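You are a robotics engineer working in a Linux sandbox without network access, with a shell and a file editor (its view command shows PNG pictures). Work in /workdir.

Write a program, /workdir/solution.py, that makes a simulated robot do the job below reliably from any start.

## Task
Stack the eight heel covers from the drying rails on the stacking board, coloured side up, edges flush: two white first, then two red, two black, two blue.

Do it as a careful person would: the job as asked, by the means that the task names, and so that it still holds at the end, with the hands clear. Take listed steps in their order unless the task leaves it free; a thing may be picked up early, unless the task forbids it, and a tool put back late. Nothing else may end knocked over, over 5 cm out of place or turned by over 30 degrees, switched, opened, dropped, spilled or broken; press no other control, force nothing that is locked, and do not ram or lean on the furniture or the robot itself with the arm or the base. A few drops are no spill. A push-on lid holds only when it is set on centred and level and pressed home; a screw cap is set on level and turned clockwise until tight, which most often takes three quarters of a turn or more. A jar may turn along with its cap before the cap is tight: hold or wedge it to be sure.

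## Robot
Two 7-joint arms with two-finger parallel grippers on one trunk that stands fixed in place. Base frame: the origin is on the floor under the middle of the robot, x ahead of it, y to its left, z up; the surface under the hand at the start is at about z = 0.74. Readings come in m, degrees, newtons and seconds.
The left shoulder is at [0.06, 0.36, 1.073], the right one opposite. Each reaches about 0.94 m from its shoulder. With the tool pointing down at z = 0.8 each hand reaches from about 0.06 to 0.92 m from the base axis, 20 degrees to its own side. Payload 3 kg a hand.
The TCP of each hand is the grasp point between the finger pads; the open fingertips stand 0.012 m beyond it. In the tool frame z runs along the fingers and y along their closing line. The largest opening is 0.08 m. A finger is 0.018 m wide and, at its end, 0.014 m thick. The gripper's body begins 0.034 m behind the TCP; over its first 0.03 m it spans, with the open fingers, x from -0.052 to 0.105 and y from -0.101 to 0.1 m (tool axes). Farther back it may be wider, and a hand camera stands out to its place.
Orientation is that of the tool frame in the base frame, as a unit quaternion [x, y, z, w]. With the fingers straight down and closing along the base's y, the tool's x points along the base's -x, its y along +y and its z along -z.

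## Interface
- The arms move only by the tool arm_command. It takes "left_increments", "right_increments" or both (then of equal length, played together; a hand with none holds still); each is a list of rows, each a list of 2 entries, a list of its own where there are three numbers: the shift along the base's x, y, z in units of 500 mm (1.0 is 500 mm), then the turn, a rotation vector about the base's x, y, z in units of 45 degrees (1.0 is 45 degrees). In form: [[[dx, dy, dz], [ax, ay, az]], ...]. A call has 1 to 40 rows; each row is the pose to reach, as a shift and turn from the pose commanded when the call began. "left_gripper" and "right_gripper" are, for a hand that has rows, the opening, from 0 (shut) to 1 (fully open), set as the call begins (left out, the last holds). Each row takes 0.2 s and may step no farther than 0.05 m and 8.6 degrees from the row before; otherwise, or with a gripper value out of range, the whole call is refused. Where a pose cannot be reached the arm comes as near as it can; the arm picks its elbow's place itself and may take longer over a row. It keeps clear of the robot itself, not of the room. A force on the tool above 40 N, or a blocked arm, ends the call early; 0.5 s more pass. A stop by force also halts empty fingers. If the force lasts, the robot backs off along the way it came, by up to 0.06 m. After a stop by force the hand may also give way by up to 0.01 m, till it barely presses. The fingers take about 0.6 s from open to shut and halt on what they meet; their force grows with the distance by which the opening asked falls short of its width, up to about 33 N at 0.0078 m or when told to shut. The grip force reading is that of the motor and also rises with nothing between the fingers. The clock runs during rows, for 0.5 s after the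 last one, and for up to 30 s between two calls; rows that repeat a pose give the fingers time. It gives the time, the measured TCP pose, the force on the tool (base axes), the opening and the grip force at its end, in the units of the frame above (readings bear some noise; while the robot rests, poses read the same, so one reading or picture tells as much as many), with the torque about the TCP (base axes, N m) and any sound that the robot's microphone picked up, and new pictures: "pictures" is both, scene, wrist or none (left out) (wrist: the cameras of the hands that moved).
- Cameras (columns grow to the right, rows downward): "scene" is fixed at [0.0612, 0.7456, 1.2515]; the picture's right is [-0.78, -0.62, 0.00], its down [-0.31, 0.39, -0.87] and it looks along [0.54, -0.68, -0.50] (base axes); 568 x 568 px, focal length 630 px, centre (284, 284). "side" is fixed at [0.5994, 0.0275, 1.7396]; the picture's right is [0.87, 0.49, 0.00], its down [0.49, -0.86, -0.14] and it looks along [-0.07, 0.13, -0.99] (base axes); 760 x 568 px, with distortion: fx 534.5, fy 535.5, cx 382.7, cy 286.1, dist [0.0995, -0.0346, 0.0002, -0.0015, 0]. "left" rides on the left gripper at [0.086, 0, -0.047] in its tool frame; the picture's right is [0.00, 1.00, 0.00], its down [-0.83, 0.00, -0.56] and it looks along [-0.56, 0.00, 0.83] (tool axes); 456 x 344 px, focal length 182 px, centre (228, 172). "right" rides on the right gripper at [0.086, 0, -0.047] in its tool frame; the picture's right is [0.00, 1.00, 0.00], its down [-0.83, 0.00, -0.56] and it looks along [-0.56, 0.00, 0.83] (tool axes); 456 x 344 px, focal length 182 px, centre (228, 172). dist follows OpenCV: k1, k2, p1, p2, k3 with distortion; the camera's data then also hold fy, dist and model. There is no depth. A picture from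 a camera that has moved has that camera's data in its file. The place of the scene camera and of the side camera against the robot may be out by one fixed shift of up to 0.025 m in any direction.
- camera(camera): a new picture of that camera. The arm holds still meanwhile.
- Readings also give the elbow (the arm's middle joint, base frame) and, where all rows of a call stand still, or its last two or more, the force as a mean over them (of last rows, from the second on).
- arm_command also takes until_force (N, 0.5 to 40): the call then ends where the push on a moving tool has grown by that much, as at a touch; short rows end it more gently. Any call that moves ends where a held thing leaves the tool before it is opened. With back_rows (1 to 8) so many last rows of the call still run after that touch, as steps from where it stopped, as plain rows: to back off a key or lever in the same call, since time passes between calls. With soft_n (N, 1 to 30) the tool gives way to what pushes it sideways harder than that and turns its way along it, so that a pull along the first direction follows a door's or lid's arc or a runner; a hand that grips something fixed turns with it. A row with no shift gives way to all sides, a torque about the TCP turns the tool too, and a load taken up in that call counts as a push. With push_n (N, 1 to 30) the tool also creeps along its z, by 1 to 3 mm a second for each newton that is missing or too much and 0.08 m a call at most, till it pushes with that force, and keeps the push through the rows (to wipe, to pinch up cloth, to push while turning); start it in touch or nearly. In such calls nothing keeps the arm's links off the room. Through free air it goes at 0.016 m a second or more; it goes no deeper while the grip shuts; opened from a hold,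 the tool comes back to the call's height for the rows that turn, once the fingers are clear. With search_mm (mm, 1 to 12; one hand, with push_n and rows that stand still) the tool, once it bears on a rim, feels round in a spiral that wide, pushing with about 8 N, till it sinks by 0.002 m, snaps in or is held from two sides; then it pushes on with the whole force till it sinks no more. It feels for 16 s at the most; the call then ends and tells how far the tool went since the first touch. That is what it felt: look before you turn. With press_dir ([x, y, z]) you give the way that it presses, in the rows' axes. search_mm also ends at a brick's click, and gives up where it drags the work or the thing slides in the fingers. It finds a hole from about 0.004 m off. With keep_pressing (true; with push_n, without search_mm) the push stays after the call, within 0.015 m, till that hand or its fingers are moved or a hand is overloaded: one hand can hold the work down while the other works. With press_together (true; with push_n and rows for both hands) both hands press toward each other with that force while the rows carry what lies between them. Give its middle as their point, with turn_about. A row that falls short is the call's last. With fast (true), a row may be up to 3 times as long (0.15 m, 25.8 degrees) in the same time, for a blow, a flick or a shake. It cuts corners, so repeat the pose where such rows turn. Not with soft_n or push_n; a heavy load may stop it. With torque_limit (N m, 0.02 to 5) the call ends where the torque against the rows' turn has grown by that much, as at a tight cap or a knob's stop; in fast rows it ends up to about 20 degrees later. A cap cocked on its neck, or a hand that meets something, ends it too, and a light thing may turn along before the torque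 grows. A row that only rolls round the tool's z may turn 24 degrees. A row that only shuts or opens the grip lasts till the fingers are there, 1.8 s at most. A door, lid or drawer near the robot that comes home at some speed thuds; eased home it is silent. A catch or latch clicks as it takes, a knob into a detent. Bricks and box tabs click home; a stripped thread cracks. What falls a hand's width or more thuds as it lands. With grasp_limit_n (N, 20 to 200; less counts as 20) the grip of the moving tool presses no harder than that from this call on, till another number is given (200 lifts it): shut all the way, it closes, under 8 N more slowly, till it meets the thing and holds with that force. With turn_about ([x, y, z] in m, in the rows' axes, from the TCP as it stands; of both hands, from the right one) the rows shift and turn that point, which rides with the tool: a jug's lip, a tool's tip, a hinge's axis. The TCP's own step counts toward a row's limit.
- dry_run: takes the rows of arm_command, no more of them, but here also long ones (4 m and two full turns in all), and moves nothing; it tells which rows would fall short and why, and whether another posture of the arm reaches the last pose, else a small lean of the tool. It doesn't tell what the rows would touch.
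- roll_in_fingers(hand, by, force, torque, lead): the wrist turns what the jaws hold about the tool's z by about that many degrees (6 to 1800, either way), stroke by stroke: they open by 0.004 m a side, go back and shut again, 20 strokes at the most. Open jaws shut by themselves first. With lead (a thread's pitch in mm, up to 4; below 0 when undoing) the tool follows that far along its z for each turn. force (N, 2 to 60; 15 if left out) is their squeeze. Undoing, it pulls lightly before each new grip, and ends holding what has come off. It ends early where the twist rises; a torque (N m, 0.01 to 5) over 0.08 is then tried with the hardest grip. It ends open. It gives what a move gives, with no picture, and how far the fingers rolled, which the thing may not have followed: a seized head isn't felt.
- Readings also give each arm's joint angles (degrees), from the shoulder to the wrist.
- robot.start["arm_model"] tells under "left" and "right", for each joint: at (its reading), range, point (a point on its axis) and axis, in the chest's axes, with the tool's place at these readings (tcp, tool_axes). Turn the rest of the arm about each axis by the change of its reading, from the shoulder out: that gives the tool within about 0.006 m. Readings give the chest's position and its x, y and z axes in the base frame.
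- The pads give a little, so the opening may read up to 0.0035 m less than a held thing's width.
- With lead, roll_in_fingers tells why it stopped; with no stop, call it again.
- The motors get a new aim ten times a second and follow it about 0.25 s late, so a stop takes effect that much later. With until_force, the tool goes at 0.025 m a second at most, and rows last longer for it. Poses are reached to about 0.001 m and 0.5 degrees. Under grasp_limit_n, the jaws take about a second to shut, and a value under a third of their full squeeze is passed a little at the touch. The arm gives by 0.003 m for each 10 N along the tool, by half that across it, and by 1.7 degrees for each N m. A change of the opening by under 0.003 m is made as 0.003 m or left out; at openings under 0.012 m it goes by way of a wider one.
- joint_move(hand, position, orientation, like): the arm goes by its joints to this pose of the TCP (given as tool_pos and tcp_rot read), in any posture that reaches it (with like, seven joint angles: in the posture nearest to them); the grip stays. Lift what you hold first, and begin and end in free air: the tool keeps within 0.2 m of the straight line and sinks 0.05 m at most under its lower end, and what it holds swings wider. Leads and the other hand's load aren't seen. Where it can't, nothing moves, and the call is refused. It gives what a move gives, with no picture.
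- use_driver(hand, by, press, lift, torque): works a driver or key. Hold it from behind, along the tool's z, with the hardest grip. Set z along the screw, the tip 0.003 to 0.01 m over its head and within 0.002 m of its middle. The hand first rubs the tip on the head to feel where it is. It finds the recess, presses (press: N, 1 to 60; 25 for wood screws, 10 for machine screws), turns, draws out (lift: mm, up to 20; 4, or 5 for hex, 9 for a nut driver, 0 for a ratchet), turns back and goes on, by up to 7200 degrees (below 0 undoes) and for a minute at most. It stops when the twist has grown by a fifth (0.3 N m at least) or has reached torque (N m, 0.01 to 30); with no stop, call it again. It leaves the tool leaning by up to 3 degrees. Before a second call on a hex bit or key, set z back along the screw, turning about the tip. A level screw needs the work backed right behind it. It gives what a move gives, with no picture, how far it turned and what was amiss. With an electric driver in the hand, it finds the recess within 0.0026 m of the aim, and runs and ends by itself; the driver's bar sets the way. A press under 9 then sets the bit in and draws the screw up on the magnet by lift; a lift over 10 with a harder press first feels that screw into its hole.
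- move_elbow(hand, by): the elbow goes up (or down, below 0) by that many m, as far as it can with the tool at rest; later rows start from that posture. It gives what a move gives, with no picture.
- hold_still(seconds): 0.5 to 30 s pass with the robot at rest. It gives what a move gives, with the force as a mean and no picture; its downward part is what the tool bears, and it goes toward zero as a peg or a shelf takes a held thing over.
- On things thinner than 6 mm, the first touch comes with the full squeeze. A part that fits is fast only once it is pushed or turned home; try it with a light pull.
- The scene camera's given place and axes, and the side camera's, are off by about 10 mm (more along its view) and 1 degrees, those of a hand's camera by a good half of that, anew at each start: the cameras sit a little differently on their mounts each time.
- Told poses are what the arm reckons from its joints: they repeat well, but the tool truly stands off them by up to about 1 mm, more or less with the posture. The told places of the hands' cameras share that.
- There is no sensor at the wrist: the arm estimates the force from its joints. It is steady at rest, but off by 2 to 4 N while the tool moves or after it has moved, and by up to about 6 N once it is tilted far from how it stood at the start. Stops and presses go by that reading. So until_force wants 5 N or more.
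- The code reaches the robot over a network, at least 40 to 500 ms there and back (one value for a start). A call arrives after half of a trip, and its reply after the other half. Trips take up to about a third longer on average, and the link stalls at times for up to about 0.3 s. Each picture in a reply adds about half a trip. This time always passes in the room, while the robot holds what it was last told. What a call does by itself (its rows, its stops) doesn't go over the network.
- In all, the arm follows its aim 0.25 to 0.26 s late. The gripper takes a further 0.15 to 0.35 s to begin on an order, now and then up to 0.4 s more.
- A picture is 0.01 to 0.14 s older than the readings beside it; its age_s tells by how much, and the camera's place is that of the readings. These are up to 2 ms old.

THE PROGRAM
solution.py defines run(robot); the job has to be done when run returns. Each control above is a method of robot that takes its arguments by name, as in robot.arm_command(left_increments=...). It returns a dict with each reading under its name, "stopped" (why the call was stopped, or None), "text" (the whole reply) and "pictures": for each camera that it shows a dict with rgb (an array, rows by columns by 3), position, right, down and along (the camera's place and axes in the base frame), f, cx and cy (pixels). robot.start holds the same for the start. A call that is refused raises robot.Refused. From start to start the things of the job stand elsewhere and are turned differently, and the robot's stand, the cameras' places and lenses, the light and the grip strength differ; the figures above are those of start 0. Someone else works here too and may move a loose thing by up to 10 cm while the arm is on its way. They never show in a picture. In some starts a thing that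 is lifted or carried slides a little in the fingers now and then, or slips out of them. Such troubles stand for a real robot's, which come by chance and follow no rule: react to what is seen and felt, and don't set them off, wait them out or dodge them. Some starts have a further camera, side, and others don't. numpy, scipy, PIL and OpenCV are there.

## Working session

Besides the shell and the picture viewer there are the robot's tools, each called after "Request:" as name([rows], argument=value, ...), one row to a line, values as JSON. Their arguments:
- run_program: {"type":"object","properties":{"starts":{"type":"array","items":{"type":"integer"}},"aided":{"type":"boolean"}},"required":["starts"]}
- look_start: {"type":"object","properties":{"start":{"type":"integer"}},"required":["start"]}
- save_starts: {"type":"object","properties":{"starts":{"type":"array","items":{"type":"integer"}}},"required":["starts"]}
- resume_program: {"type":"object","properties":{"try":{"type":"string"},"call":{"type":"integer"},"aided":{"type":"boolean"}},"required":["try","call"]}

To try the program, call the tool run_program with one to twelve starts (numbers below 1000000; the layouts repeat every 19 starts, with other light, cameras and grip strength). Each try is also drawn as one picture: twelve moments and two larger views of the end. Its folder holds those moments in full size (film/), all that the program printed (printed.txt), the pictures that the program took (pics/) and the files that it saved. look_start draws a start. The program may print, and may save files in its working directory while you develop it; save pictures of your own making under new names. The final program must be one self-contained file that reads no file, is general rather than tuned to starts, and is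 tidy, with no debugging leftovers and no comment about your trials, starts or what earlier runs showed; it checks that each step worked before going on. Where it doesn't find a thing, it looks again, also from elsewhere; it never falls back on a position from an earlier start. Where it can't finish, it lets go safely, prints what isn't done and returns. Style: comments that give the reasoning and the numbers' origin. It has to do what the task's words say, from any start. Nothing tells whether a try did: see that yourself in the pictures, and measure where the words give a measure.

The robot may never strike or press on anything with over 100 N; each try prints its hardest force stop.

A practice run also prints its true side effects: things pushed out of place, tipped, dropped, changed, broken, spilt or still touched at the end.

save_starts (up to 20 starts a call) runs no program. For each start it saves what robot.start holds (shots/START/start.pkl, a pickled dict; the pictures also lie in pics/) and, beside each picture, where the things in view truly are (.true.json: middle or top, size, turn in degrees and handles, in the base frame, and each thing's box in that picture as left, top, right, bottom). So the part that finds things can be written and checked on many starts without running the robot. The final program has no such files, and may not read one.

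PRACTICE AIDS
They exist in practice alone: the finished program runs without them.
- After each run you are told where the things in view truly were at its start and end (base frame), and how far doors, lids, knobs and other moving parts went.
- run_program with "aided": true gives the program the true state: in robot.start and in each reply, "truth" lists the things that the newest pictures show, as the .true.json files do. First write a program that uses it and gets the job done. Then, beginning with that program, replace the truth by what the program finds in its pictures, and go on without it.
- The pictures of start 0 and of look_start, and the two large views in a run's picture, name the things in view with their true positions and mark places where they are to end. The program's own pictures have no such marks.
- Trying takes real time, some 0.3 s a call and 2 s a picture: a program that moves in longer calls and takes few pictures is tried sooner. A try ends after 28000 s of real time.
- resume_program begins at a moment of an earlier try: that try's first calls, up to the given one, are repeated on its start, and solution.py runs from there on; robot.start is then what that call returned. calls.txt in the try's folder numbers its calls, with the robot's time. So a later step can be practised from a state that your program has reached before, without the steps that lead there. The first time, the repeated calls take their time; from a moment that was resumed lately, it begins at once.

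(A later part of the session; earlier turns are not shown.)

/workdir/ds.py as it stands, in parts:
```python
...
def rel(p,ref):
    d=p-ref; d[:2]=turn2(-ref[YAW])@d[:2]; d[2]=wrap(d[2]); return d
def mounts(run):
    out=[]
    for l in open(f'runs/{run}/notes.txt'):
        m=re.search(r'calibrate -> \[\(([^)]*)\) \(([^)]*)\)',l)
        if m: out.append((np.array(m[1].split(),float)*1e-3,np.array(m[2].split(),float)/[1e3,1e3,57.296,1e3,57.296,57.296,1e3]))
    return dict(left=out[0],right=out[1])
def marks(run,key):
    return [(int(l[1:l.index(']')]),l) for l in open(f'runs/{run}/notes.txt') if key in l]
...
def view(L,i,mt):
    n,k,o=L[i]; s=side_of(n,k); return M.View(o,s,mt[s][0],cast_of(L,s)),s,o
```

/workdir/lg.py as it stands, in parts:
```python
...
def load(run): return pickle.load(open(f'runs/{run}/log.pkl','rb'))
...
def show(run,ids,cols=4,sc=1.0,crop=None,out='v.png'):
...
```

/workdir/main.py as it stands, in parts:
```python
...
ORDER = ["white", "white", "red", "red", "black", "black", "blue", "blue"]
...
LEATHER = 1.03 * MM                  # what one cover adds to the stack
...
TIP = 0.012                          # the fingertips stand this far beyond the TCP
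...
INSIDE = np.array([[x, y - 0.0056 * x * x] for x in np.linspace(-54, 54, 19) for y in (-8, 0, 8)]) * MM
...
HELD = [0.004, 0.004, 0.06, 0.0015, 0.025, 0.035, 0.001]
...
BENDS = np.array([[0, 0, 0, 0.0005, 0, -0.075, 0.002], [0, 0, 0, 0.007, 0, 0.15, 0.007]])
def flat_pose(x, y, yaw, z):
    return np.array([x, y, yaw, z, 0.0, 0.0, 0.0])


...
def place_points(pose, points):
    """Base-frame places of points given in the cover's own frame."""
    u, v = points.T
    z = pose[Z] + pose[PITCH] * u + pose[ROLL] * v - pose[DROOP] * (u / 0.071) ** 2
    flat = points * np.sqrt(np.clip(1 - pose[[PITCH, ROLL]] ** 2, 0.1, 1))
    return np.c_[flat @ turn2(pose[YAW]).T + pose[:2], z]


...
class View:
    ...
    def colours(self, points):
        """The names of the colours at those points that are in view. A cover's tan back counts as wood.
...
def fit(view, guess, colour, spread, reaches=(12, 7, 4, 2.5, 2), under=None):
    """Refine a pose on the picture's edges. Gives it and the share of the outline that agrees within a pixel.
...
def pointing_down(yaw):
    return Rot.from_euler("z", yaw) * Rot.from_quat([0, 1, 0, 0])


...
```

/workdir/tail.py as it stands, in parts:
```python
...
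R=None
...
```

```bash
cd /workdir && cat tail.py mk.sh lg.py ds.py t19.py ev.py; ls runs
```

```text
# ======== development only ========
import pickle, traceback, time
class Logged:
    def __init__(s,r): s._r=r; s.log=[('start',{},r.start)]; s.start=r.start; s.Refused=r.Refused; s.notes=[]
    def __getattr__(s,n):
        f=getattr(s._r,n)
        def g(**k):
            o=f(**k); s.log.append((n,k,o))
            if o['stopped']: s.note('STOP',o['stopped'][:100])
            return o
        return g
    def note(s,*a): s.notes.append(f'[{len(s.log)-1}] '+' '.join(fmt(x) for x in a))
    def save(s):
        pickle.dump(s.log,open('log.pkl','wb')); open('notes.txt','w').write('\n'.join(s.notes)+'\n')
def fmt(x):
    if isinstance(x,np.ndarray):
        if x.shape==(7,): x=x*[1e3,1e3,57.296,1e3,57.296,57.296,1e3]
        elif x.shape==(3,): x=x*[1e3,1e3,57.296]
        else: x=x*1e3
        return '('+' '.join('%.1f'%v for v in x.ravel())+')'
    if isinstance(x,(tuple,list)): return '['+' '.join(fmt(v) for v in x)+']'
    if isinstance(x,float): return '%.2f'%x
    if isinstance(x,Hand): return x.side
    if isinstance(x,Cover): return x.colour+fmt(x.pose)
    if isinstance(x,View) or callable(x): return ''
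    return str(x)
def rel(p,ref):
    d=p-ref; d[:2]=turn2(-ref[YAW])@d[:2]; d[2]=wrap(d[2]); return d
def tpose(t):
    k=np.array(t['own_corners']); v=k[2]-k[1]+k[3]-k[0]; yaw=np.arctan2(v[1],v[0])
    c=(k[:,:2].sum(0)+np.array(t['centre'][:2]))/5+turn2(yaw)@[0,0.0100]
    return flat_pose(c[0],c[1],yaw,t['centre'][2])
R=None
def spy(owner,name,how='ret'):
    f=getattr(owner,name) if owner else globals()[name]
    def g(*a,**k):
        if how=='pre': R.note('>',name,*a[1:3])
        o=f(*a,**k)
        if how=='ret': R.note(name,'->',o)
        elif how=='fit' and traceback.extract_stack()[-2].name not in('contours','<listcomp>','calibrate'):
            R.note('   fit',traceback.extract_stack()[-2].name.replace('<genexpr>','still_held'),a[2],rel(o[0],a[1]),o[1],'mm %.1f'%(1e3*mismatch(o[0],a[1])))
        return o
    if owner: setattr(owner,name,g)
    else: globals()[name]=g
for n in ('stack','aim_anew','look_for','put_back'): spy(Job,n,'pre')
for n in ('find_stack','aim','locate','pick','still_held','lies_flush'): spy(Job,n)
spy(None,'fit','fit'); spy(None,'contours'); spy(None,'calibrate')
real_run=run
def run(robot):
    global R
    R=Logged(robot)
    try: real_run(R)
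    finally:
        R.note('clock',float(R.log[-1][2]['clock'])); R.save()
#!/bin/sh
# mk.sh 'PLAN'
( cat main.py tail.py; echo "PLAN_=$1"; cat x2.py ) > solution.py && python -c "import solution"
import pickle,sys,numpy as np
from scipy.spatial.transform import Rotation as Rot
from PIL import Image,ImageDraw
def load(run): return pickle.load(open(f'runs/{run}/log.pkl','rb'))
def side_of(n,k): return 'left' if ('left_increments' in k or k.get('camera')=='left') else 'right'
def show(run,ids,cols=4,sc=1.0,crop=None,out='v.png'):
    L=load(run); ims=[]
    for i in ids:
        n,k,o=L[i]; s=side_of(n,k)
        if s not in o['pictures']: continue
        im=Image.fromarray(o['pictures'][s]['rgb'])
        if crop: im=im.crop(crop)
        im=im.resize((int(im.width*sc),int(im.height*sc)),Image.LANCZOS); ImageDraw.Draw(im).text((3,3),f'{i} {s}',fill=(255,255,0)); ims.append(im)
    w,h=ims[0].size; M=Image.new('RGB',(w*cols,h*((len(ims)+cols-1)//cols)))
    for i,im in enumerate(ims): M.paste(im,((i%cols)*w,(i//cols)*h))
    M.save(out)
def calls(run,a,b):
    L=load(run)
    for i in range(a,min(b,len(L))):
        n,k,o=L[i]; s=side_of(n,k); e=(Rot.from_quat(o[s+'_tcp_rot'])*Rot.from_quat([0,1,0,0]).inv()).as_euler('zyx',degrees=True)
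        print(i,o['clock'],s,len(k.get(s+'_increments',[])),np.round(np.array(o[s+'_tool_pos'])*1e3,1),np.round(e,1),o[s+'_finger_gap'],o[s+'_joint angles'][6],o[s+'_ft_force'],(o['stopped'] or '')[:90])
"""offline datasets from logged aided runs"""
import re,pickle,numpy as np
import main as M
from lg import load, side_of
from main import *
exec('def tpose'+open('tail.py').read().split('def tpose')[1].split('R=None')[0])
def rel(p,ref):
    d=p-ref; d[:2]=turn2(-ref[YAW])@d[:2]; d[2]=wrap(d[2]); return d
def mounts(run):
    out=[]
    for l in open(f'runs/{run}/notes.txt'):
        m=re.search(r'calibrate -> \[\(([^)]*)\) \(([^)]*)\)',l)
        if m: out.append((np.array(m[1].split(),float)*1e-3,np.array(m[2].split(),float)/[1e3,1e3,57.296,1e3,57.296,57.296,1e3]))
    return dict(left=out[0],right=out[1])
def marks(run,key):
    return [(int(l[1:l.index(']')]),l) for l in open(f'runs/{run}/notes.txt') if key in l]
_C={}
def cast_of(L,s):
    if (id(L),s) not in _C:
        o=next(o for n,k,o in L[1:] if side_of(n,k)==s and s in o['pictures'])
        _C[id(L),s]=(colour_cast(M.View(o,s,np.zeros(6),np.ones(3))),L)
        if len(_C)>4: del _C[next(iter(_C))]
    return _C[id(L),s][0]
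def view(L,i,mt):
    n,k,o=L[i]; s=side_of(n,k); return M.View(o,s,mt[s][0],cast_of(L,s)),s,o
"""held check: margins for held views and for views with empty fingers"""
from ds import *
import glob,os
from multiprocessing import Pool
def chk(v,o,s,col,under):
    yaw=(Rot.from_quat(o[s+'_tcp_rot'])*pointing_down(0).inv()).as_rotvec()[2]; R=[]
    for fl in (0,np.pi):
        g=flat_pose(*v.tcp[:2],yaw+fl,v.tcp[2]-TIP)
        p,sh=max((fit(v,g+b,col,HELD,(12,7,4,2.5),under) for b in BENDS),key=lambda f:f[1])
        R.append((sh,np.mean(v.colours(place_points(p,INSIDE))==col),mismatch(p,g)*1e3,p[ROLL]>0.05,*(rel(p,g)*[1e3,1e3,57.3,1e3,57.3,57.3,1e3])))
    return max(R)
def one(run):
    L=load(run); mt=mounts(run); H=[];N=[]
    ends=[i for i,_ in marks(run,'lies_flush -> True')]
    for i,l in marks(run,'fit still_held'):
        col=l.split()[3]; v,s,o=view(L,i,mt); n=sum(e<i for e in ends)
        t=mt[s][1]; under=flat_pose(*t[:3],t[Z]+n*LEATHER) if n and ORDER[n-1]==col else None
        H.append((run,i,col,chk(v,o,s,col,under)))
    for n,i in enumerate(ends[:7]):   # empty fingers over the stack, about as high as the carry
        v,s,o=view(L,i,mt); t=mt[s][1]; col=ORDER[n+1]; v.clear=v.finger_mask(Rot.from_quat(o[s+'_tcp_rot']),GRIP)*v.clear
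        under=flat_pose(*t[:3],t[Z]+(n+1)*LEATHER) if ORDER[n]==col else None
        N.append((run,i,col,chk(v,o,s,col,under)))
    for i,l in marks(run,'locate -> True')[::2]:
        v,s,o=view(L,i,mt); n=sum(e<i for e in ends); v.clear=v.finger_mask(Rot.from_quat(o[s+'_tcp_rot']),GRIP)*v.clear
        N.append((run,i,ORDER[n],chk(v,o,s,ORDER[n],None)))
    return H,N
runs=[os.path.basename(d) for p in ('014','016','017') for d in sorted(glob.glob(f'runs/{p}_*')) if not d.endswith('201')]
with Pool(2) as P: D=P.map(one,runs)
H=sum((d[0] for d in D),[]); N=sum((d[1] for d in D),[])
pickle.dump((H,N),open('held3.pkl','wb'))
h=np.array([x[3] for x in H]); n=np.array([x[3] for x in N])
print('held share',np.round(np.percentile(h[:,0],[0,1,5,50]),2),'colour',np.round(np.percentile(h[:,1],[0,1,5,50]),2))
for m in (0,1):
    a=h[h[:,3]==m]; print('mode',m,len(a),'mismatch',np.round(np.percentile(a[:,2],[50,90,99,100]),1),'mean',np.round(a[:,4:].mean(0),1),'sd',np.round(a[:,4:].std(0),1))
print('empty share',np.round(np.percentile(n[:,0],[50,95,99,100]),2),'colour',np.round(np.percentile(n[:,1],[50,95,99,100]),2))
for x in sorted(N,key=lambda x:-x[3][0]*(x[3][1]>0.7))[:6]: print(x[:3],np.round(x[3][:3],2))
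for x in sorted(H,key=lambda x:x[3][0])[:4]+sorted(H,key=lambda x:x[3][1])[:3]: print(x[:3],np.round(x[3][:4],2))
"""summary of runs from their notes"""
import sys,glob,re
for d in sorted(glob.glob(f'runs/{sys.argv[1]}_*')):
    N=open(d+'/notes.txt').read().split('\n')
    H=[float(l.split()[-1]) for l in N if 'fit still_held' in l]; Hs=[float(l.split()[-3]) for l in N if 'fit still_held' in l]
    S=[float(l.split()[-1]) for l in N if 'fit lay' in l]; Ss=[float(l.split()[-3]) for l in N if 'fit lay' in l]
    F=[]
    for j,l in enumerate(N):
        if 'lies_flush ->' in l:
            i=l[:l.index(']')+1]; f=[x for x in N[:j] if x.startswith(i) and 'fit lies_flush' in x]
            if f: F.append(max(f,key=lambda x:float(x.split()[-3])).split()[-1])
    odd=[l[:40] for l in N if re.search(r'-> False|aim_anew|look_for',l)]
    print(d[5:],'held %.1f/%.2f'%(max(H),min(Hs)),'side %.1f/%.2f'%(max(S),min(Ss)),'flush',' '.join(F),N[-2],odd[:6])
002_start4
003_start0
004_start0
004_start7
005_start0
006_start0
007_start16
007_start3
008_start3
009_start19
009_start22
010_start22
011_start22
012_start41
013_start101
013_start102
013_start103
013_start104
013_start105
013_start106
014_start201
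014_start202
014_start203
014_start204
014_start205
014_start206
014_start207
014_start208
015_start205
015_start207
016_start304
016_start305
016_start306
016_start307
016_start308
016_start309
016_start310
016_start311
016_start312
016_start313
017_start304
017_start308
017_start310
017_start312
018_start308
018_start312
019_start307
019_start312
020_start307
020_start312
021_start401
021_start402
021_start403
021_start404
021_start405
021_start406
021_start407
021_start408
```

```bash
cd /workdir && python ev.py 021; grep -nE -B3 -A3 "still_held -> False|aim_anew" runs/021_start40[1345678]/notes.txt | cut -c1-200 | head -150; nproc
```

```text
021_start401 held 10.6/0.00 side 1.3/0.79 flush 0.9 1.1 1.3 0.6 1.6 0.7 0.7 0.5 0.5 [157] clock 471.40 ['[127] lies_flush -> False', '[137] still_held -> False', '[140] pick -> False', '[142] locate -> False', '[142] > look_for right blue(645.0 -381.2']
runs/021_start401/notes.txt-174-[128] locate -> True
runs/021_start401/notes.txt-175-[137]    fit still_held blue (0.0 0.0 0.0 0.0 0.0 0.0 0.0) 0.00 mm 0.0
runs/021_start401/notes.txt-176-[137]    fit still_held blue (0.0 0.0 0.0 0.0 0.0 0.0 0.0) 0.00 mm 0.0
runs/021_start401/notes.txt:177:[137] still_held -> False
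runs/021_start401/notes.txt-178-[137] > put_back right 0.22
runs/021_start401/notes.txt-179-[140] pick -> False
runs/021_start401/notes.txt-180-[142]    fit tried blue (0.0 0.0 0.0 0.0 0.0 0.0 0.0) 0.00 mm 0.0
--
runs/021_start403/notes.txt-214-[182]    fit lay blue (-0.1 0.8 -0.4 -0.0 0.0 0.0 0.0) 0.82 mm 1.3
runs/021_start403/notes.txt-215-[183]    fit still_held blue (0.0 -0.5 2.0 -0.6 1.2 -0.3 0.9) 0.49 mm 3.1
runs/021_start403/notes.txt-216-[183]    fit still_held blue (0.7 2.1 -1.2 -1.3 2.9 -2.5 0.3) 0.27 mm 3.6
runs/021_start403/notes.txt:217:[183] still_held -> False
runs/021_start403/notes.txt-218-[183] > put_back right
runs/021_start403/notes.txt-219-[188]    fit tried blue (-0.2 -1.4 0.2 -0.3 -0.5 -0.3 0.9) 1.00 mm 1.7
runs/021_start403/notes.txt-220-[188] locate -> True
--
runs/021_start405/notes.txt-140-[125] still_held -> True
runs/021_start405/notes.txt-141-[126]    fit still_held black (3.0 1.3 1.8 2.0 -0.4 -0.9 0.7) 0.46 mm 5.1
runs/021_start405/notes.txt-142-[126]    fit still_held black (2.7 0.4 2.9 -3.5 -0.9 -12.2 -3.5) 0.41 mm 5.5
runs/021_start405/notes.txt:143:[126] still_held -> False
runs/021_start405/notes.txt-144-[126] > put_back right
runs/021_start405/notes.txt-145-[132]    fit tried black (-0.2 -0.7 0.0 0.4 -0.2 -0.1 0.7) 0.93 mm 0.8
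runs/021_start405/notes.txt-146-[132] locate -> True
--
runs/021_start405/notes.txt-157-[137] still_held -> True
runs/021_start405/notes.txt-158-[138]    fit still_held black (3.1 1.0 1.8 2.1 0.4 -1.2 0.6) 0.48 mm 5.0
runs/021_start405/notes.txt-159-[138]    fit still_held black (2.0 -2.2 4.8 -2.5 -1.2 -8.1 -2.7) 0.32 mm 8.9
runs/021_start405/notes.txt:160:[138] still_held -> False
runs/021_start405/notes.txt-161-[138] > put_back right
runs/021_start405/notes.txt-162-[144]    fit tried black (-0.2 -1.0 -0.2 -0.1 -0.1 0.1 0.4) 0.93 mm 1.2
runs/021_start405/notes.txt-163-[144] locate -> True
--
runs/021_start405/notes.txt-174-[149] still_held -> True
runs/021_start405/notes.txt-175-[150]    fit still_held black (2.9 0.7 1.9 1.7 0.4 -0.9 0.7) 0.51 mm 4.7
runs/021_start405/notes.txt-176-[150]    fit still_held black (1.8 -2.2 4.5 -3.1 -1.1 -8.3 -2.8) 0.32 mm 8.4
runs/021_start405/notes.txt:177:[150] still_held -> False
runs/021_start405/notes.txt-178-[150] > put_back right
runs/021_start405/notes.txt-179-[156]    fit tried black (-0.3 -1.1 0.0 -0.1 0.0 0.0 0.4) 0.95 mm 1.1
runs/021_start405/notes.txt-180-[156] locate -> True
--
runs/021_start405/notes.txt-191-[161] still_held -> True
runs/021_start405/notes.txt-192-[162]    fit still_held black (3.0 1.2 1.9 1.9 -0.1 -0.9 0.8) 0.48 mm 5.2
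runs/021_start405/notes.txt-193-[162]    fit still_held black (3.1 1.1 2.3 -3.8 -0.0 -13.0 -4.0) 0.49 mm 5.5
runs/021_start405/notes.txt:194:[162] still_held -> False
runs/021_start405/notes.txt-195-[162] > put_back right
runs/021_start405/notes.txt-196-[169]    fit tried black (-0.3 0.4 -0.5 -0.2 -0.2 -0.3 0.8) 0.95 mm 1.1
runs/021_start405/notes.txt-197-[169] locate -> True
--
runs/021_start405/notes.txt-230-[194] still_held -> True
runs/021_start405/notes.txt-231-[194]    fit lay black (0.1 -2.6 2.3 -0.0 0.0 0.0 0.0) 0.70 mm 5.4
runs/021_start405/notes.txt-232-[194] > put_back left
runs/021_start405/notes.txt:233:[197] > aim_anew left
runs/021_start405/notes.txt-234-[199] contours -> [[black (672.2 56.5 168.7 759.5 -0.1 -0.2 0.5)] [black (646.1 255.7 -182.4 760.8 -1.5 -2.3 2.0)]]
runs/021_start405/notes.txt-235-[199] find_stack -> [black (672.2 56.5 168.7 759.5 -0.1 -0.2 0.5)]
runs/021_start405/notes.txt-236-[200]    fit tried black (0.3 -0.2 0.1 -0.0 -0.0 0.0 0.0) 0.96 mm 0.5
--
runs/021_start405/notes.txt-258-[213] locate -> True
runs/021_start405/notes.txt-259-[216]    fit still_held blue (0.0 0.0 0.0 0.0 0.0 0.0 0.0) 0.00 mm 0.0
runs/021_start405/notes.txt-260-[216]    fit still_held blue (0.0 0.0 0.0 0.0 0.0 0.0 0.0) 0.00 mm 0.0
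runs/021_start405/notes.txt:261:[216] still_held -> False
runs/021_start405/notes.txt-262-[216] > put_back left 0.00
runs/021_start405/notes.txt-263-[219] pick -> False
runs/021_start405/notes.txt-264-[221]    fit tried blue (-0.2 -9.8 -0.7 0.7 -0.4 -0.2 0.6) 0.94 mm 10.7
--
runs/021_start405/notes.txt-280-[234] still_held -> True
runs/021_start405/notes.txt-281-[234]    fit lay black (-1.3 -2.4 2.3 -0.0 0.0 0.0 0.0) 0.66 mm 5.3
runs/021_start405/notes.txt-282-[234] > put_back left
runs/021_start405/notes.txt:283:[237] > aim_anew left
runs/021_start405/notes.txt-284-[239] contours -> [[black (672.0 56.8 169.1 760.4 0.5 0.8 -0.5)]]
runs/021_start405/notes.txt-285-[239] find_stack -> [black (672.0 56.8 169.1 760.4 0.5 0.8 -0.5)]
runs/021_start405/notes.txt-286-[240]    fit tried black (0.3 -0.3 0.2 -0.0 0.0 0.0 0.0) 0.97 mm 0.6
--
runs/021_start406/notes.txt-139-[123] still_held -> True
runs/021_start406/notes.txt-140-[124]    fit still_held black (1.0 0.9 1.8 1.3 0.6 -0.3 -0.5) 0.46 mm 3.6
runs/021_start406/notes.txt-141-[124]    fit still_held black (1.3 -1.8 3.6 -4.0 -2.6 -8.5 -2.6) 0.37 mm 6.7
runs/021_start406/notes.txt:142:[124] still_held -> False
runs/021_start406/notes.txt-143-[124] > put_back right
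runs/021_start406/notes.txt-144-[130]    fit tried black (-0.5 -1.3 0.2 0.3 -0.2 0.1 0.5) 0.96 mm 1.7
runs/021_start406/notes.txt-145-[130] locate -> True
--
runs/021_start408/notes.txt-139-[123] still_held -> True
runs/021_start408/notes.txt-140-[124]    fit still_held black (0.2 -1.2 4.5 0.9 -0.1 1.1 -0.4) 0.38 mm 6.9
runs/021_start408/notes.txt-141-[124]    fit still_held black (-0.3 -0.6 4.6 -0.4 1.1 -1.6 -0.8) 0.23 mm 6.3
runs/021_start408/notes.txt:142:[124] still_held -> False
runs/021_start408/notes.txt-143-[124] > put_back right
runs/021_start408/notes.txt-144-[130]    fit tried black (0.0 -0.8 0.3 0.7 -0.2 -0.3 0.6) 0.89 mm 1.1
runs/021_start408/notes.txt-145-[130] locate -> True
--
runs/021_start408/notes.txt-156-[135] still_held -> True
runs/021_start408/notes.txt-157-[136]    fit still_held black (1.3 1.7 1.9 1.4 0.6 0.5 -0.5) 0.46 mm 4.5
runs/021_start408/notes.txt-158-[136]    fit still_held black (-0.7 -1.2 4.7 -3.8 -0.9 -9.4 -3.2) 0.35 mm 7.0
runs/021_start408/notes.txt:159:[136] still_held -> False
runs/021_start408/notes.txt-160-[136] > put_back right
runs/021_start408/notes.txt-161-[142]    fit tried black (-0.5 0.3 0.0 0.5 -0.4 -0.4 0.4) 0.90 mm 0.6
runs/021_start408/notes.txt-162-[142] locate -> True
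2Traceback (most recent call last):
  File "/workdir/ev.py", line 13, in <module>
    print(d[5:],'held %.1f/%.2f'%(max(H),min(Hs)),'side %.1f/%.2f'%(max(S),min(Ss)),'flush',' '.join(F),N[-2],odd[:6])
                                                                    ~~~^^^
ValueError: max() iterable argument is empty
```

```bash
cd /workdir && cat > t23.py <<'EOF'
"""held check at +10 mm: under = twin only vs. always"""
from ds import *
import glob,os
from multiprocessing import Pool
def chk(v,o,s,col,under):
    yaw=(Rot.from_quat(o[s+'_tcp_rot'])*pointing_down(0).inv()).as_rotvec()[2]; R=[]
    for fl in (0,np.pi):
        g=flat_pose(*v.tcp[:2],yaw+fl,v.tcp[2]-TIP)
        p,sh=max((fit(v,g+b,col,HELD,(12,7,4,2.5),under) for b in BENDS),key=lambda f:f[1])
        R.append((sh,np.mean(v.colours(place_points(p,INSIDE))==col),*(rel(p,g)*[1e3,1e3,57.3,1e3,57.3,57.3,1e3])[:3]))
    return max(R)
def one(run):
    L=load(run); mt=mounts(run); H=[]
    ends=[i for i,_ in marks(run,'lies_flush -> True')]
    prev=None
    for i,l in dict(marks(run,'fit still_held')).items():
        col=l.split()[3]; v,s,o=view(L,i,mt); n=sum(e<i for e in ends)
        t=mt[s][1]; top=flat_pose(*t[:3],t[Z]+n*LEATHER)
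        if v.tcp[2]<0.795 and prev is not None:
            under=top if n and ORDER[n-1]==col else None
            H.append((run,i,n,col,chk(*prev,col,under),chk(v,o,s,col,under),chk(v,o,s,col,top)))
        prev=(v,o,s)
    return H
runs=[os.path.basename(d) for d in sorted(glob.glob('runs/021_*')) if not d.endswith('402')]
with Pool(2) as P: D=sum(P.map(one,runs),[])
for r,i,n,c,a,b,d in D: print(r[-3:],i,n,c,np.round(a,2),np.round(b,2),np.round(d,2))
EOF
python t23.py
```

```text
401 34 0 white [ 0.5   1.    0.2   0.48 -0.82] [ 0.53  1.    0.55  0.53 -0.79] [ 0.55  1.    0.73  0.49 -0.85]
401 47 1 white [ 0.39  1.    0.51  0.53 -0.48] [ 0.52  1.    0.26  0.39 -0.64] [ 0.52  1.    0.26  0.39 -0.64]
401 59 2 red [ 0.55  1.    0.93  0.27 -1.18] [ 0.55  1.    0.39  0.42 -1.45] [ 0.51  1.    0.95  0.15 -1.52]
401 72 3 red [ 0.51  1.    1.49  0.79 -0.66] [ 0.53  1.    1.47  0.59 -0.52] [ 0.53  1.    1.47  0.59 -0.52]
401 84 4 black [ 0.55  1.    1.68  0.21 -0.79] [ 0.54  1.    1.18  0.17 -0.92] [ 0.55  1.    1.59  0.29 -0.73]
401 98 5 black [ 0.51  1.    0.5  -0.26 -1.04] [ 0.51  1.    0.84 -0.44 -0.89] [ 0.51  1.    0.84 -0.44 -0.89]
401 109 6 blue [ 0.57  1.    0.71 -0.08 -1.27] [ 0.55  1.    0.04  0.05 -1.48] [ 0.52  1.    0.62 -0.27 -1.51]
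401 121 7 blue [ 0.55  1.   -0.57 -0.09 -0.74] [ 0.55  1.   -0.27  0.   -0.46] [ 0.55  1.   -0.27  0.   -0.46]
403 42 0 white [0.54 1.   0.03 0.01 2.15] [ 0.56  1.    0.06 -0.12  2.05] [ 0.53  1.    0.05 -0.18  2.42]
403 63 1 white [ 0.51  1.    0.07 -0.61  2.55] [ 0.52  1.    0.13 -0.36  2.12] [ 0.52  1.    0.13 -0.36  2.12]
403 83 2 red [ 0.58  1.   -0.36 -0.18  1.71] [ 0.57  1.   -0.17 -0.46  2.04] [ 0.51  1.   -0.07 -0.46  2.25]
403 104 3 red [ 0.51  1.   -0.36 -0.15  3.05] [ 0.54  1.   -0.1  -0.62  2.93] [ 0.54  1.   -0.1  -0.62  2.93]
403 124 4 black [ 0.58  1.   -0.48 -0.26  2.11] [ 0.56  1.   -0.15  0.05  2.81] [ 0.52  1.    0.11 -0.02  3.01]
403 145 5 black [ 0.5   1.   -0.42  0.22  2.41] [ 0.49  1.   -0.8  -0.04  2.6 ] [ 0.49  1.   -0.8  -0.04  2.6 ]
403 164 6 blue [ 0.58  1.   -0.42 -0.07  1.83] [ 0.58  1.   -0.3  -0.11  1.98] [ 0.53  1.   -0.2  -0.12  2.33]
403 194 7 blue [ 0.49  1.   -0.03 -0.31  3.22] [ 0.54  1.    0.03 -0.26  3.09] [ 0.54  1.    0.03 -0.26  3.09]
404 34 0 white [0.52 1.   0.51 1.43 0.39] [ 0.52  1.   -0.09  1.44  0.14] [0.51 1.   0.97 0.61 0.14]
404 47 1 white [0.47 1.   0.31 0.7  0.84] [0.51 1.   0.32 0.93 0.35] [0.51 1.   0.32 0.93 0.35]
404 59 2 red [ 0.5   1.    0.73  0.57 -0.14] [ 0.52  1.    0.65  0.45 -0.17] [ 0.51  1.    1.05  0.37 -0.22]
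404 72 3 red [0.46 1.   1.01 0.34 0.04] [ 0.5   1.    1.27 -0.35 -0.1 ] [ 0.5   1.    1.27 -0.35 -0.1 ]
404 84 4 black [0.46 1.   0.69 1.08 0.31] [ 0.44  1.   -1.87  1.45 -1.21] [0.5  1.   1.44 0.03 0.19]
404 98 5 black [0.45 1.   0.92 0.56 0.08] [ 0.49  1.    1.49  0.33 -0.06] [ 0.49  1.    1.49  0.33 -0.06]
404 109 6 blue [0.52 1.   0.02 0.34 0.13] [ 0.52  1.   -0.02  0.47  0.17] [0.48 1.   0.58 0.14 0.05]
404 121 7 blue [0.46 1.   0.87 0.72 0.19] [ 0.52  1.    1.31  0.04 -0.02] [ 0.52  1.    1.31  0.04 -0.02]
405 44 0 white [ 0.51  1.    0.49  0.79 -0.64] [ 0.55  1.    0.82  0.72 -0.26] [ 0.51  1.    0.19  0.4  -0.2 ]
405 65 1 white [ 0.46  1.    0.72 -0.2  -0.04] [ 0.53  1.    0.14  0.27 -0.63] [ 0.53  1.    0.14  0.27 -0.63]
405 85 2 red [ 0.57  1.   -0.24 -0.09 -0.06] [ 0.55  1.    0.06 -0.29  0.25] [ 0.53  1.   -0.22 -0.26  0.44]
405 106 3 red [ 0.51  1.    0.38  0.25 -0.31] [ 0.53  1.   -0.05  0.21 -0.45] [ 0.53  1.   -0.05  0.21 -0.45]
405 126 4 black [ 0.55  1.   -0.06  0.04 -0.06] [0.46 1.   3.06 1.17 0.83] [ 0.49  1.   -0.69 -0.15 -0.33]
405 138 4 black [ 0.55  1.    0.72 -0.06 -0.1 ] [0.49 1.   3.19 0.84 0.9 ] [ 0.49  1.   -0.01 -0.43 -0.17]
405 150 4 black [ 0.57  1.    0.42 -0.15  0.03] [0.51 1.   2.97 0.61 0.94] [ 0.49  1.    0.2  -0.58 -0.12]
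405 162 4 black [ 0.57  1.   -0.07  0.22  0.09] [0.49 1.   3.16 0.9  1.34] [ 0.48  1.   -0.19 -0.06 -0.03]
405 175 4 black [ 0.56  1.    0.12  0.22 -0.01] [0.45 1.   3.33 0.62 0.59] [0.54 1.   0.1  0.16 0.04]
405 208 5 black [ 0.52  1.    0.19 -0.68  0.85] [ 0.51  1.   -0.06 -0.79  0.62] [ 0.51  1.   -0.06 -0.79  0.62]
405 247 6 blue [0.58 1.   0.03 0.12 0.11] [ 0.57  1.    0.12 -0.07 -0.07] [ 0.54  1.    0.15 -0.16  0.04]
405 267 7 blue [0.53 1.   0.14 0.02 0.37] [ 0.58  1.    3.31 -0.72  0.4 ] [ 0.58  1.    3.31 -0.72  0.4 ]
406 42 0 white [ 0.53  1.   -0.13  0.35  0.33] [0.54 1.   0.14 0.24 0.54] [ 0.54  1.   -0.11  0.14  0.7 ]
406 63 1 white [0.46 1.   0.61 0.64 0.16] [0.48 1.   0.47 0.11 0.61] [0.48 1.   0.47 0.11 0.61]
406 83 2 red [ 0.55  1.   -0.21  0.25  0.22] [ 0.54  1.   -0.36  0.12  0.44] [ 0.5   1.   -0.29  0.02  0.61]
406 104 3 red [ 0.49  1.    0.17 -0.21  0.15] [0.56 1.   0.14 0.42 0.31] [0.56 1.   0.14 0.42 0.31]
406 124 4 black [ 0.58  1.   -0.43  0.01  0.42] [0.46 1.   0.97 0.88 1.51] [ 0.52  1.   -0.44 -0.    0.61]
406 136 4 black [ 0.58  1.   -0.09  0.01  0.44] [0.45 1.   1.44 0.83 1.38] [ 0.55  1.   -0.01  0.07  0.71]
406 157 5 black [ 0.47  1.   -0.12  0.2   0.58] [ 0.53  1.   -0.32 -0.07  0.67] [ 0.53  1.   -0.32 -0.07  0.67]
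406 176 6 blue [ 0.58  1.   -0.05  0.03  0.41] [0.57 1.   0.06 0.38 0.53] [ 0.52  1.   -0.    0.28  1.05]
406 196 7 blue [0.53 1.   0.24 0.2  0.53] [ 0.53  1.   -0.19  0.39  0.69] [ 0.53  1.   -0.19  0.39  0.69]
407 34 0 white [ 0.52  1.   -1.01  1.4   0.97] [ 0.53  1.   -0.96  1.51  0.97] [0.52 1.   0.49 0.29 1.03]
407 47 1 white [0.47 1.   0.56 0.94 1.03] [0.48 1.   0.2  1.33 0.82] [0.48 1.   0.2  1.33 0.82]
407 59 2 red [ 0.53  1.   -0.11  0.79  1.19] [ 0.55  1.   -0.04  1.04  1.67] [0.55 1.   0.6  0.81 1.64]
407 72 3 red [0.46 1.   1.27 0.61 1.1 ] [0.49 1.   1.46 0.38 0.91] [0.49 1.   1.46 0.38 0.91]
407 84 4 black [ 0.47  1.   -0.09  0.86  1.28] [0.43 1.   0.04 0.83 1.23] [ 0.49  1.   -0.36  1.39  0.9 ]
407 97 5 black [0.45 1.   1.1  0.54 1.42] [0.53 1.   1.45 0.38 1.69] [0.53 1.   1.45 0.38 1.69]
407 109 6 blue [ 0.56  1.   -1.17  0.42  0.96] [ 0.58  1.   -0.9   0.74  1.29] [ 0.55  1.   -0.23  0.47  1.45]
407 121 7 blue [0.46 1.   0.54 0.43 0.86] [0.5  1.   0.14 1.13 0.84] [0.5  1.   0.14 1.13 0.84]
408 42 0 white [ 0.52  1.   -0.23  0.96  0.6 ] [ 0.51  1.   -0.01  1.17  0.52] [ 0.52  1.   -0.22  0.9   0.86]
408 63 1 white [0.47 1.   0.09 0.04 0.76] [0.51 1.   0.19 0.09 0.68] [0.51 1.   0.19 0.09 0.68]
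408 83 2 red [0.56 1.   0.05 0.1  0.53] [ 0.55  1.   -0.37  0.16  0.62] [ 0.48  1.   -0.3   0.06  0.82]
408 104 3 red [ 0.49  1.   -0.43  0.68  1.05] [ 0.54  1.   -0.52  0.54  1.05] [ 0.54  1.   -0.52  0.54  1.05]
408 124 4 black [ 0.55  1.   -0.7   0.46  1.19] [ 0.37  1.    0.14 -1.19  4.63] [ 0.52  1.   -0.97 -0.03  1.86]
408 136 4 black [ 0.55  1.   -0.45  0.73  0.81] [0.46 1.   1.25 1.71 2.27] [ 0.5   1.   -1.48  0.63  0.92]
408 148 4 black [ 0.55  1.   -0.05  0.31  0.67] [ 0.48  1.    0.3  -0.15  1.38] [ 0.5   1.   -0.24  0.02  1.19]
408 169 5 black [ 0.48  1.   -0.29 -0.43  0.95] [0.51 1.   0.42 0.28 1.59] [0.51 1.   0.42 0.28 1.59]
408 188 6 blue [ 0.56  1.   -0.34 -0.03  0.64] [ 0.56  1.   -0.44 -0.28  0.86] [ 0.51  1.   -0.64 -0.42  1.26]
408 208 7 blue [ 0.47  1.   -0.41  0.69  1.08] [ 0.51  1.   -0.52  0.6   1.14] [ 0.51  1.   -0.52  0.6   1.14]
```

```bash
cd /workdir && sed -n 160,230p runs/021_start401/notes.txt | cut -c1-220
```

```text
[119]    fit still_held blue (-0.7 0.3 -0.1 -6.5 -2.6 -11.2 -2.8) 0.53 mm 0.9
[119] still_held -> True
[119]    fit lay blue (-0.3 -0.7 0.4 0.0 0.0 -0.0 -0.0) 0.79 mm 1.3
[120]    fit still_held blue (-0.6 -0.1 -0.4 -1.1 -2.1 0.5 0.0) 0.55 mm 1.0
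[120]    fit still_held blue (-0.7 0.3 0.3 -6.6 -2.6 -10.6 -2.7) 0.51 mm 0.9
[120] still_held -> True
[121]    fit still_held blue (-0.4 0.0 0.0 -1.5 -2.0 0.8 0.4) 0.56 mm 0.4
[121]    fit still_held blue (-2.4 -1.6 -2.6 -4.4 -0.7 -8.4 -1.9) 0.42 mm 5.9
[121] still_held -> True
[125]    fit lies_flush blue (-0.4 0.2 0.0 -0.0 -0.0 0.0 0.0) 0.91 mm 0.4
[126]    fit lies_flush blue (-0.5 0.2 0.1 -0.0 -0.0 0.0 -0.0) 0.86 mm 0.6
[127]    fit lies_flush blue (-0.5 0.0 0.1 -0.0 -0.0 0.0 0.0) 0.95 mm 0.5
[127] lies_flush -> False
[128]    fit tried blue (-0.3 0.1 0.0 -0.0 -0.0 0.0 0.0) 0.90 mm 0.4
[128] locate -> True
[137]    fit still_held blue (0.0 0.0 0.0 0.0 0.0 0.0 0.0) 0.00 mm 0.0
[137]    fit still_held blue (0.0 0.0 0.0 0.0 0.0 0.0 0.0) 0.00 mm 0.0
[137] still_held -> False
[137] > put_back right 0.22
[140] pick -> False
[142]    fit tried blue (0.0 0.0 0.0 0.0 0.0 0.0 0.0) 0.00 mm 0.0
[142]    fit tried blue (6.1 -4.4 -9.7 -0.5 -0.0 0.2 1.4) 0.11 mm 16.1
[142]    fit tried blue (7.8 -4.7 -10.7 -1.4 -0.2 -0.1 -0.8) 0.20 mm 17.9
[142]    fit tried blue (0.6 -3.0 0.4 -1.2 0.0 -0.3 -0.2) 0.14 mm 3.6
[142]    fit tried blue (-1.3 -5.2 0.7 3.3 0.2 -0.1 0.1) 0.14 mm 6.2
[142] locate -> False
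[142] > look_for right blue(645.0 -381.2 0.3 771.8 0.0 0.0 0.0)
[143] contours -> []
[144] contours -> []
[145] contours -> []
[146] contours -> [[black (653.2 -226.1 -100.1 755.5 -2.2 8.9 -8.2)]]
[147] contours -> [[wood (616.1 -357.6 88.2 760.4 -2.7 3.3 16.5)]]
[148] contours -> [[wood (604.8 -278.5 87.7 772.9 -2.0 3.5 17.3)]]
[149] contours -> [[blue (590.0 0.8 -10.7 765.1 -3.0 4.6 -2.8)]]
[150] contours -> [[blue (588.2 0.2 -10.5 767.7 -2.8 3.0 -2.9)]]
[151] contours -> [[blue (585.9 0.5 -10.9 768.1 -1.3 2.1 -2.0)] [wood (629.2 -241.4 82.6 747.3 -7.4 0.2 15.4)] [wood (602.8 -253.6 87.4 776.0 -2.0 4.8 16.6)]]
[153] STOP stopped in row 18 (right hand): the force on the tool changed by as much as was asked; the commanded
[155]    fit lies_flush blue (-0.4 0.1 0.1 -0.0 -0.0 0.0 0.0) 0.93 mm 0.5
[156]    fit lies_flush blue (-0.1 0.4 0.1 -0.0 -0.0 0.0 -0.0) 0.85 mm 0.5
[156] lies_flush -> True
[157] clock 471.40
```

```bash
cd /workdir && tail -22 runs/021_start405/notes.txt | cut -c1-200; ls runs/021_start405; python -c "
import lg
lg.show('021_start405',[266,267,271,194,234],cols=3,sc=1.3)"
```

```text
[256] still_held -> True
[256] pick -> True
[256] > put_back right 3.14
[261]    fit tried blue (0.0 3.9 3.4 0.6 -0.2 -0.0 0.6) 0.99 mm 8.1
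[261] locate -> True
[264]    fit still_held blue (0.1 -0.0 0.7 -0.8 -0.9 0.8 0.2) 0.58 mm 0.9
[264]    fit still_held blue (0.2 0.2 0.4 -6.6 -0.6 -11.6 -3.5) 0.55 mm 0.8
[264] still_held -> True
[264] pick -> True
[265]    fit still_held blue (0.5 0.3 0.8 -1.0 -1.5 0.4 0.2) 0.58 mm 1.5
[265]    fit still_held blue (0.7 0.3 1.1 -6.5 -1.2 -11.6 -4.5) 0.57 mm 2.0
[265] still_held -> True
[265]    fit lay blue (1.3 -0.8 1.0 -0.0 -0.0 0.0 0.0) 1.00 mm 2.6
[266]    fit still_held blue (0.1 0.0 1.0 -1.1 -1.2 1.5 -0.2) 0.53 mm 1.3
[266]    fit still_held blue (0.8 1.6 -0.9 -2.7 1.7 -1.5 -0.3) 0.28 mm 2.8
[266] still_held -> True
[267]    fit still_held blue (1.6 -0.1 0.9 -0.5 -1.3 2.3 -0.0) 0.59 mm 2.4
[267]    fit still_held blue (3.3 -0.4 0.6 -5.4 -1.1 -8.0 -3.1) 0.51 mm 3.7
[267] still_held -> True
[271]    fit lies_flush blue (1.4 -0.4 -0.2 0.0 -0.0 0.0 0.0) 0.79 mm 1.5
[271] lies_flush -> True
[272] clock 760.40
calls.txt
film
film.png
log.pkl
notes.txt
pics
printed.txt
solution.py
```

View /workdir/v.png

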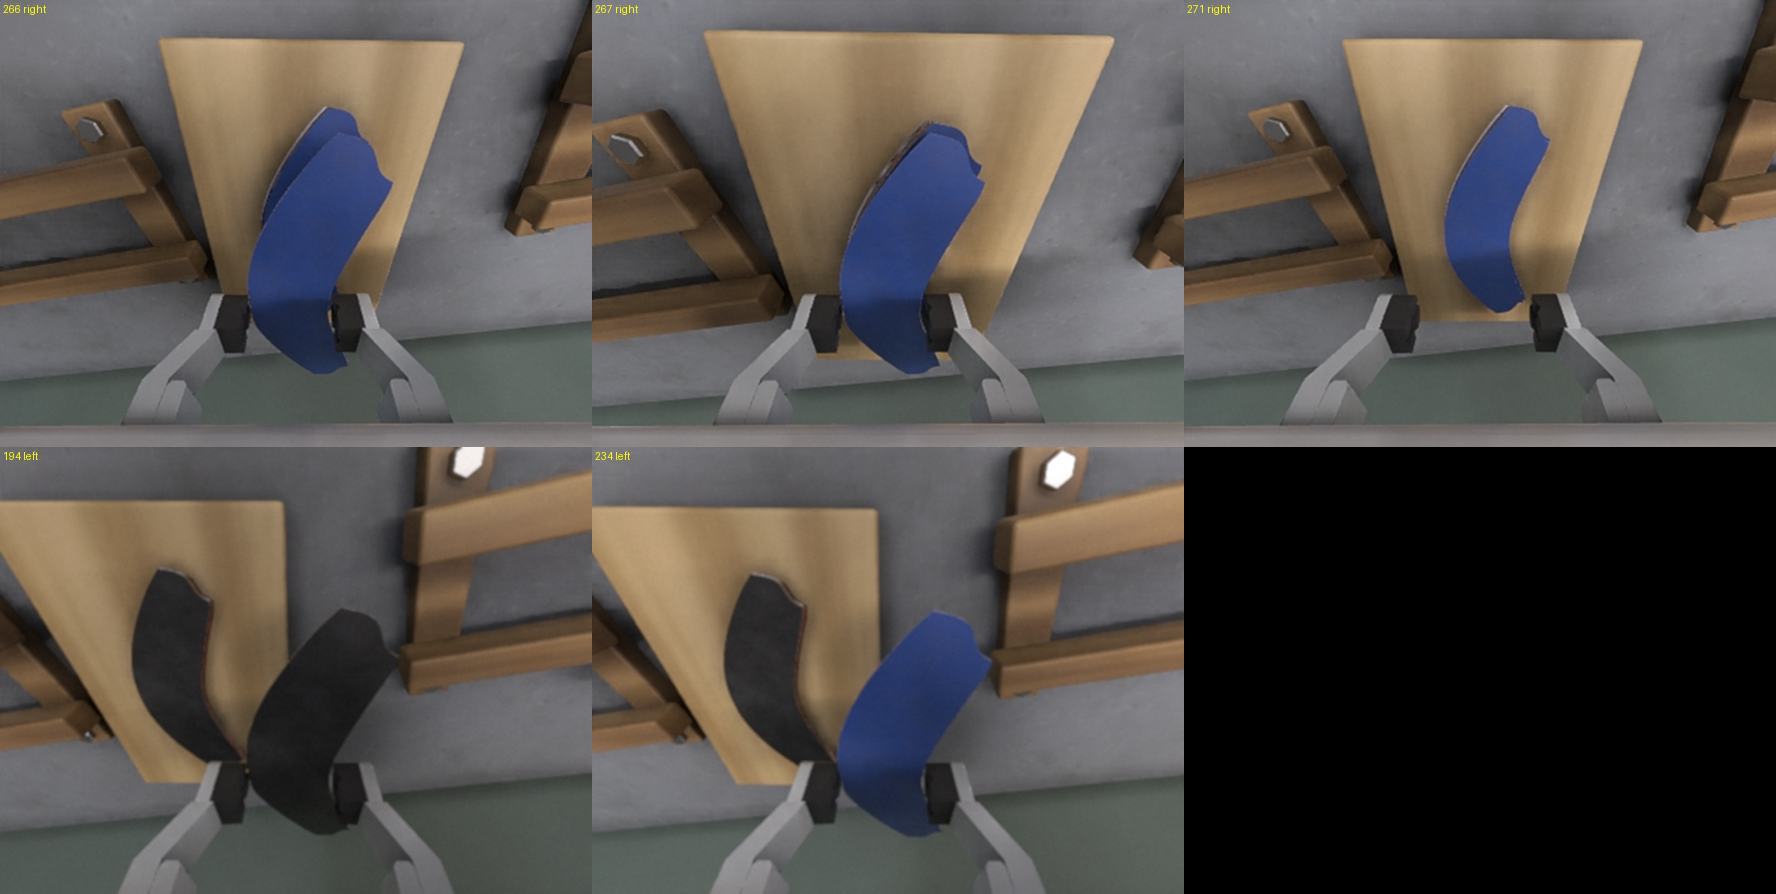

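```bash
cd /workdir && cat > t24.py <<'EOF'
from ds import *
import glob,os
from multiprocessing import Pool
def one(run):
    L=load(run); mt=mounts(run); H=[]
    ends=[i for i,_ in marks(run,'lies_flush -> True')]
    for i,l in marks(run,'fit lay'):
        n=sum(e<i for e in ends)
        H.append((run,n,float(l.split()[-3]),float(l.split()[-1])))
    return H
runs=[os.path.basename(d) for p in ('014','016','021') for d in sorted(glob.glob(f'runs/{p}_*')) if not d.endswith(('402','201'))]
D=sum(map(one,runs),[])
for n in range(8):
    a=np.array([d[2:] for d in D if d[1]==n]); print(n,len(a),'share min',a[:,0].min(),'mm',np.round(np.percentile(a[:,1],[50,90,100]),1))
EOF
python t24.py; grep -n "fit lay" runs/014_start201/notes.txt | head -12
```

```text
0 24 share min 0.75 mm [0.4 0.8 0.9]
1 25 share min 0.72 mm [0.8 1.6 1.7]
2 24 share min 0.68 mm [1.1 1.9 2.7]
3 24 share min 0.72 mm [1.  1.8 2.9]
4 31 share min 0.68 mm [1.  1.8 2.6]
5 25 share min 0.7 mm [1.2 2.5 5.4]
6 25 share min 0.58 mm [1.3 3.7 5.3]
7 27 share min 0.75 mm [1.1 2.  2.6]
25:[42]    fit lay wood (0.0 0.2 -0.0 0.0 0.0 -0.0 -0.0) 0.88 mm 0.3
36:[54]    fit lay white (-0.3 -0.1 0.1 0.0 0.0 -0.0 -0.0) 0.79 mm 0.4
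47:[65]    fit lay white (0.4 -0.2 0.1 0.0 0.0 -0.0 -0.0) 0.71 mm 0.5
58:[77]    fit lay red (-0.6 -0.4 -0.2 -0.0 0.0 -0.0 -0.0) 0.87 mm 1.0
69:[88]    fit lay red (-0.2 -1.0 -0.4 -0.0 0.0 -0.0 -0.0) 0.86 mm 1.6
80:[100]    fit lay black (-0.3 -1.0 -0.4 -0.0 -0.0 -0.0 -0.0) 0.80 mm 1.6
95:[110]    fit lay black (0.3 -0.3 -0.3 0.0 0.0 0.0 -0.0) 0.76 mm 0.7
106:[121]    fit lay blue (-0.3 -1.0 -0.4 -0.0 0.0 -0.0 -0.0) 0.85 mm 1.6
```

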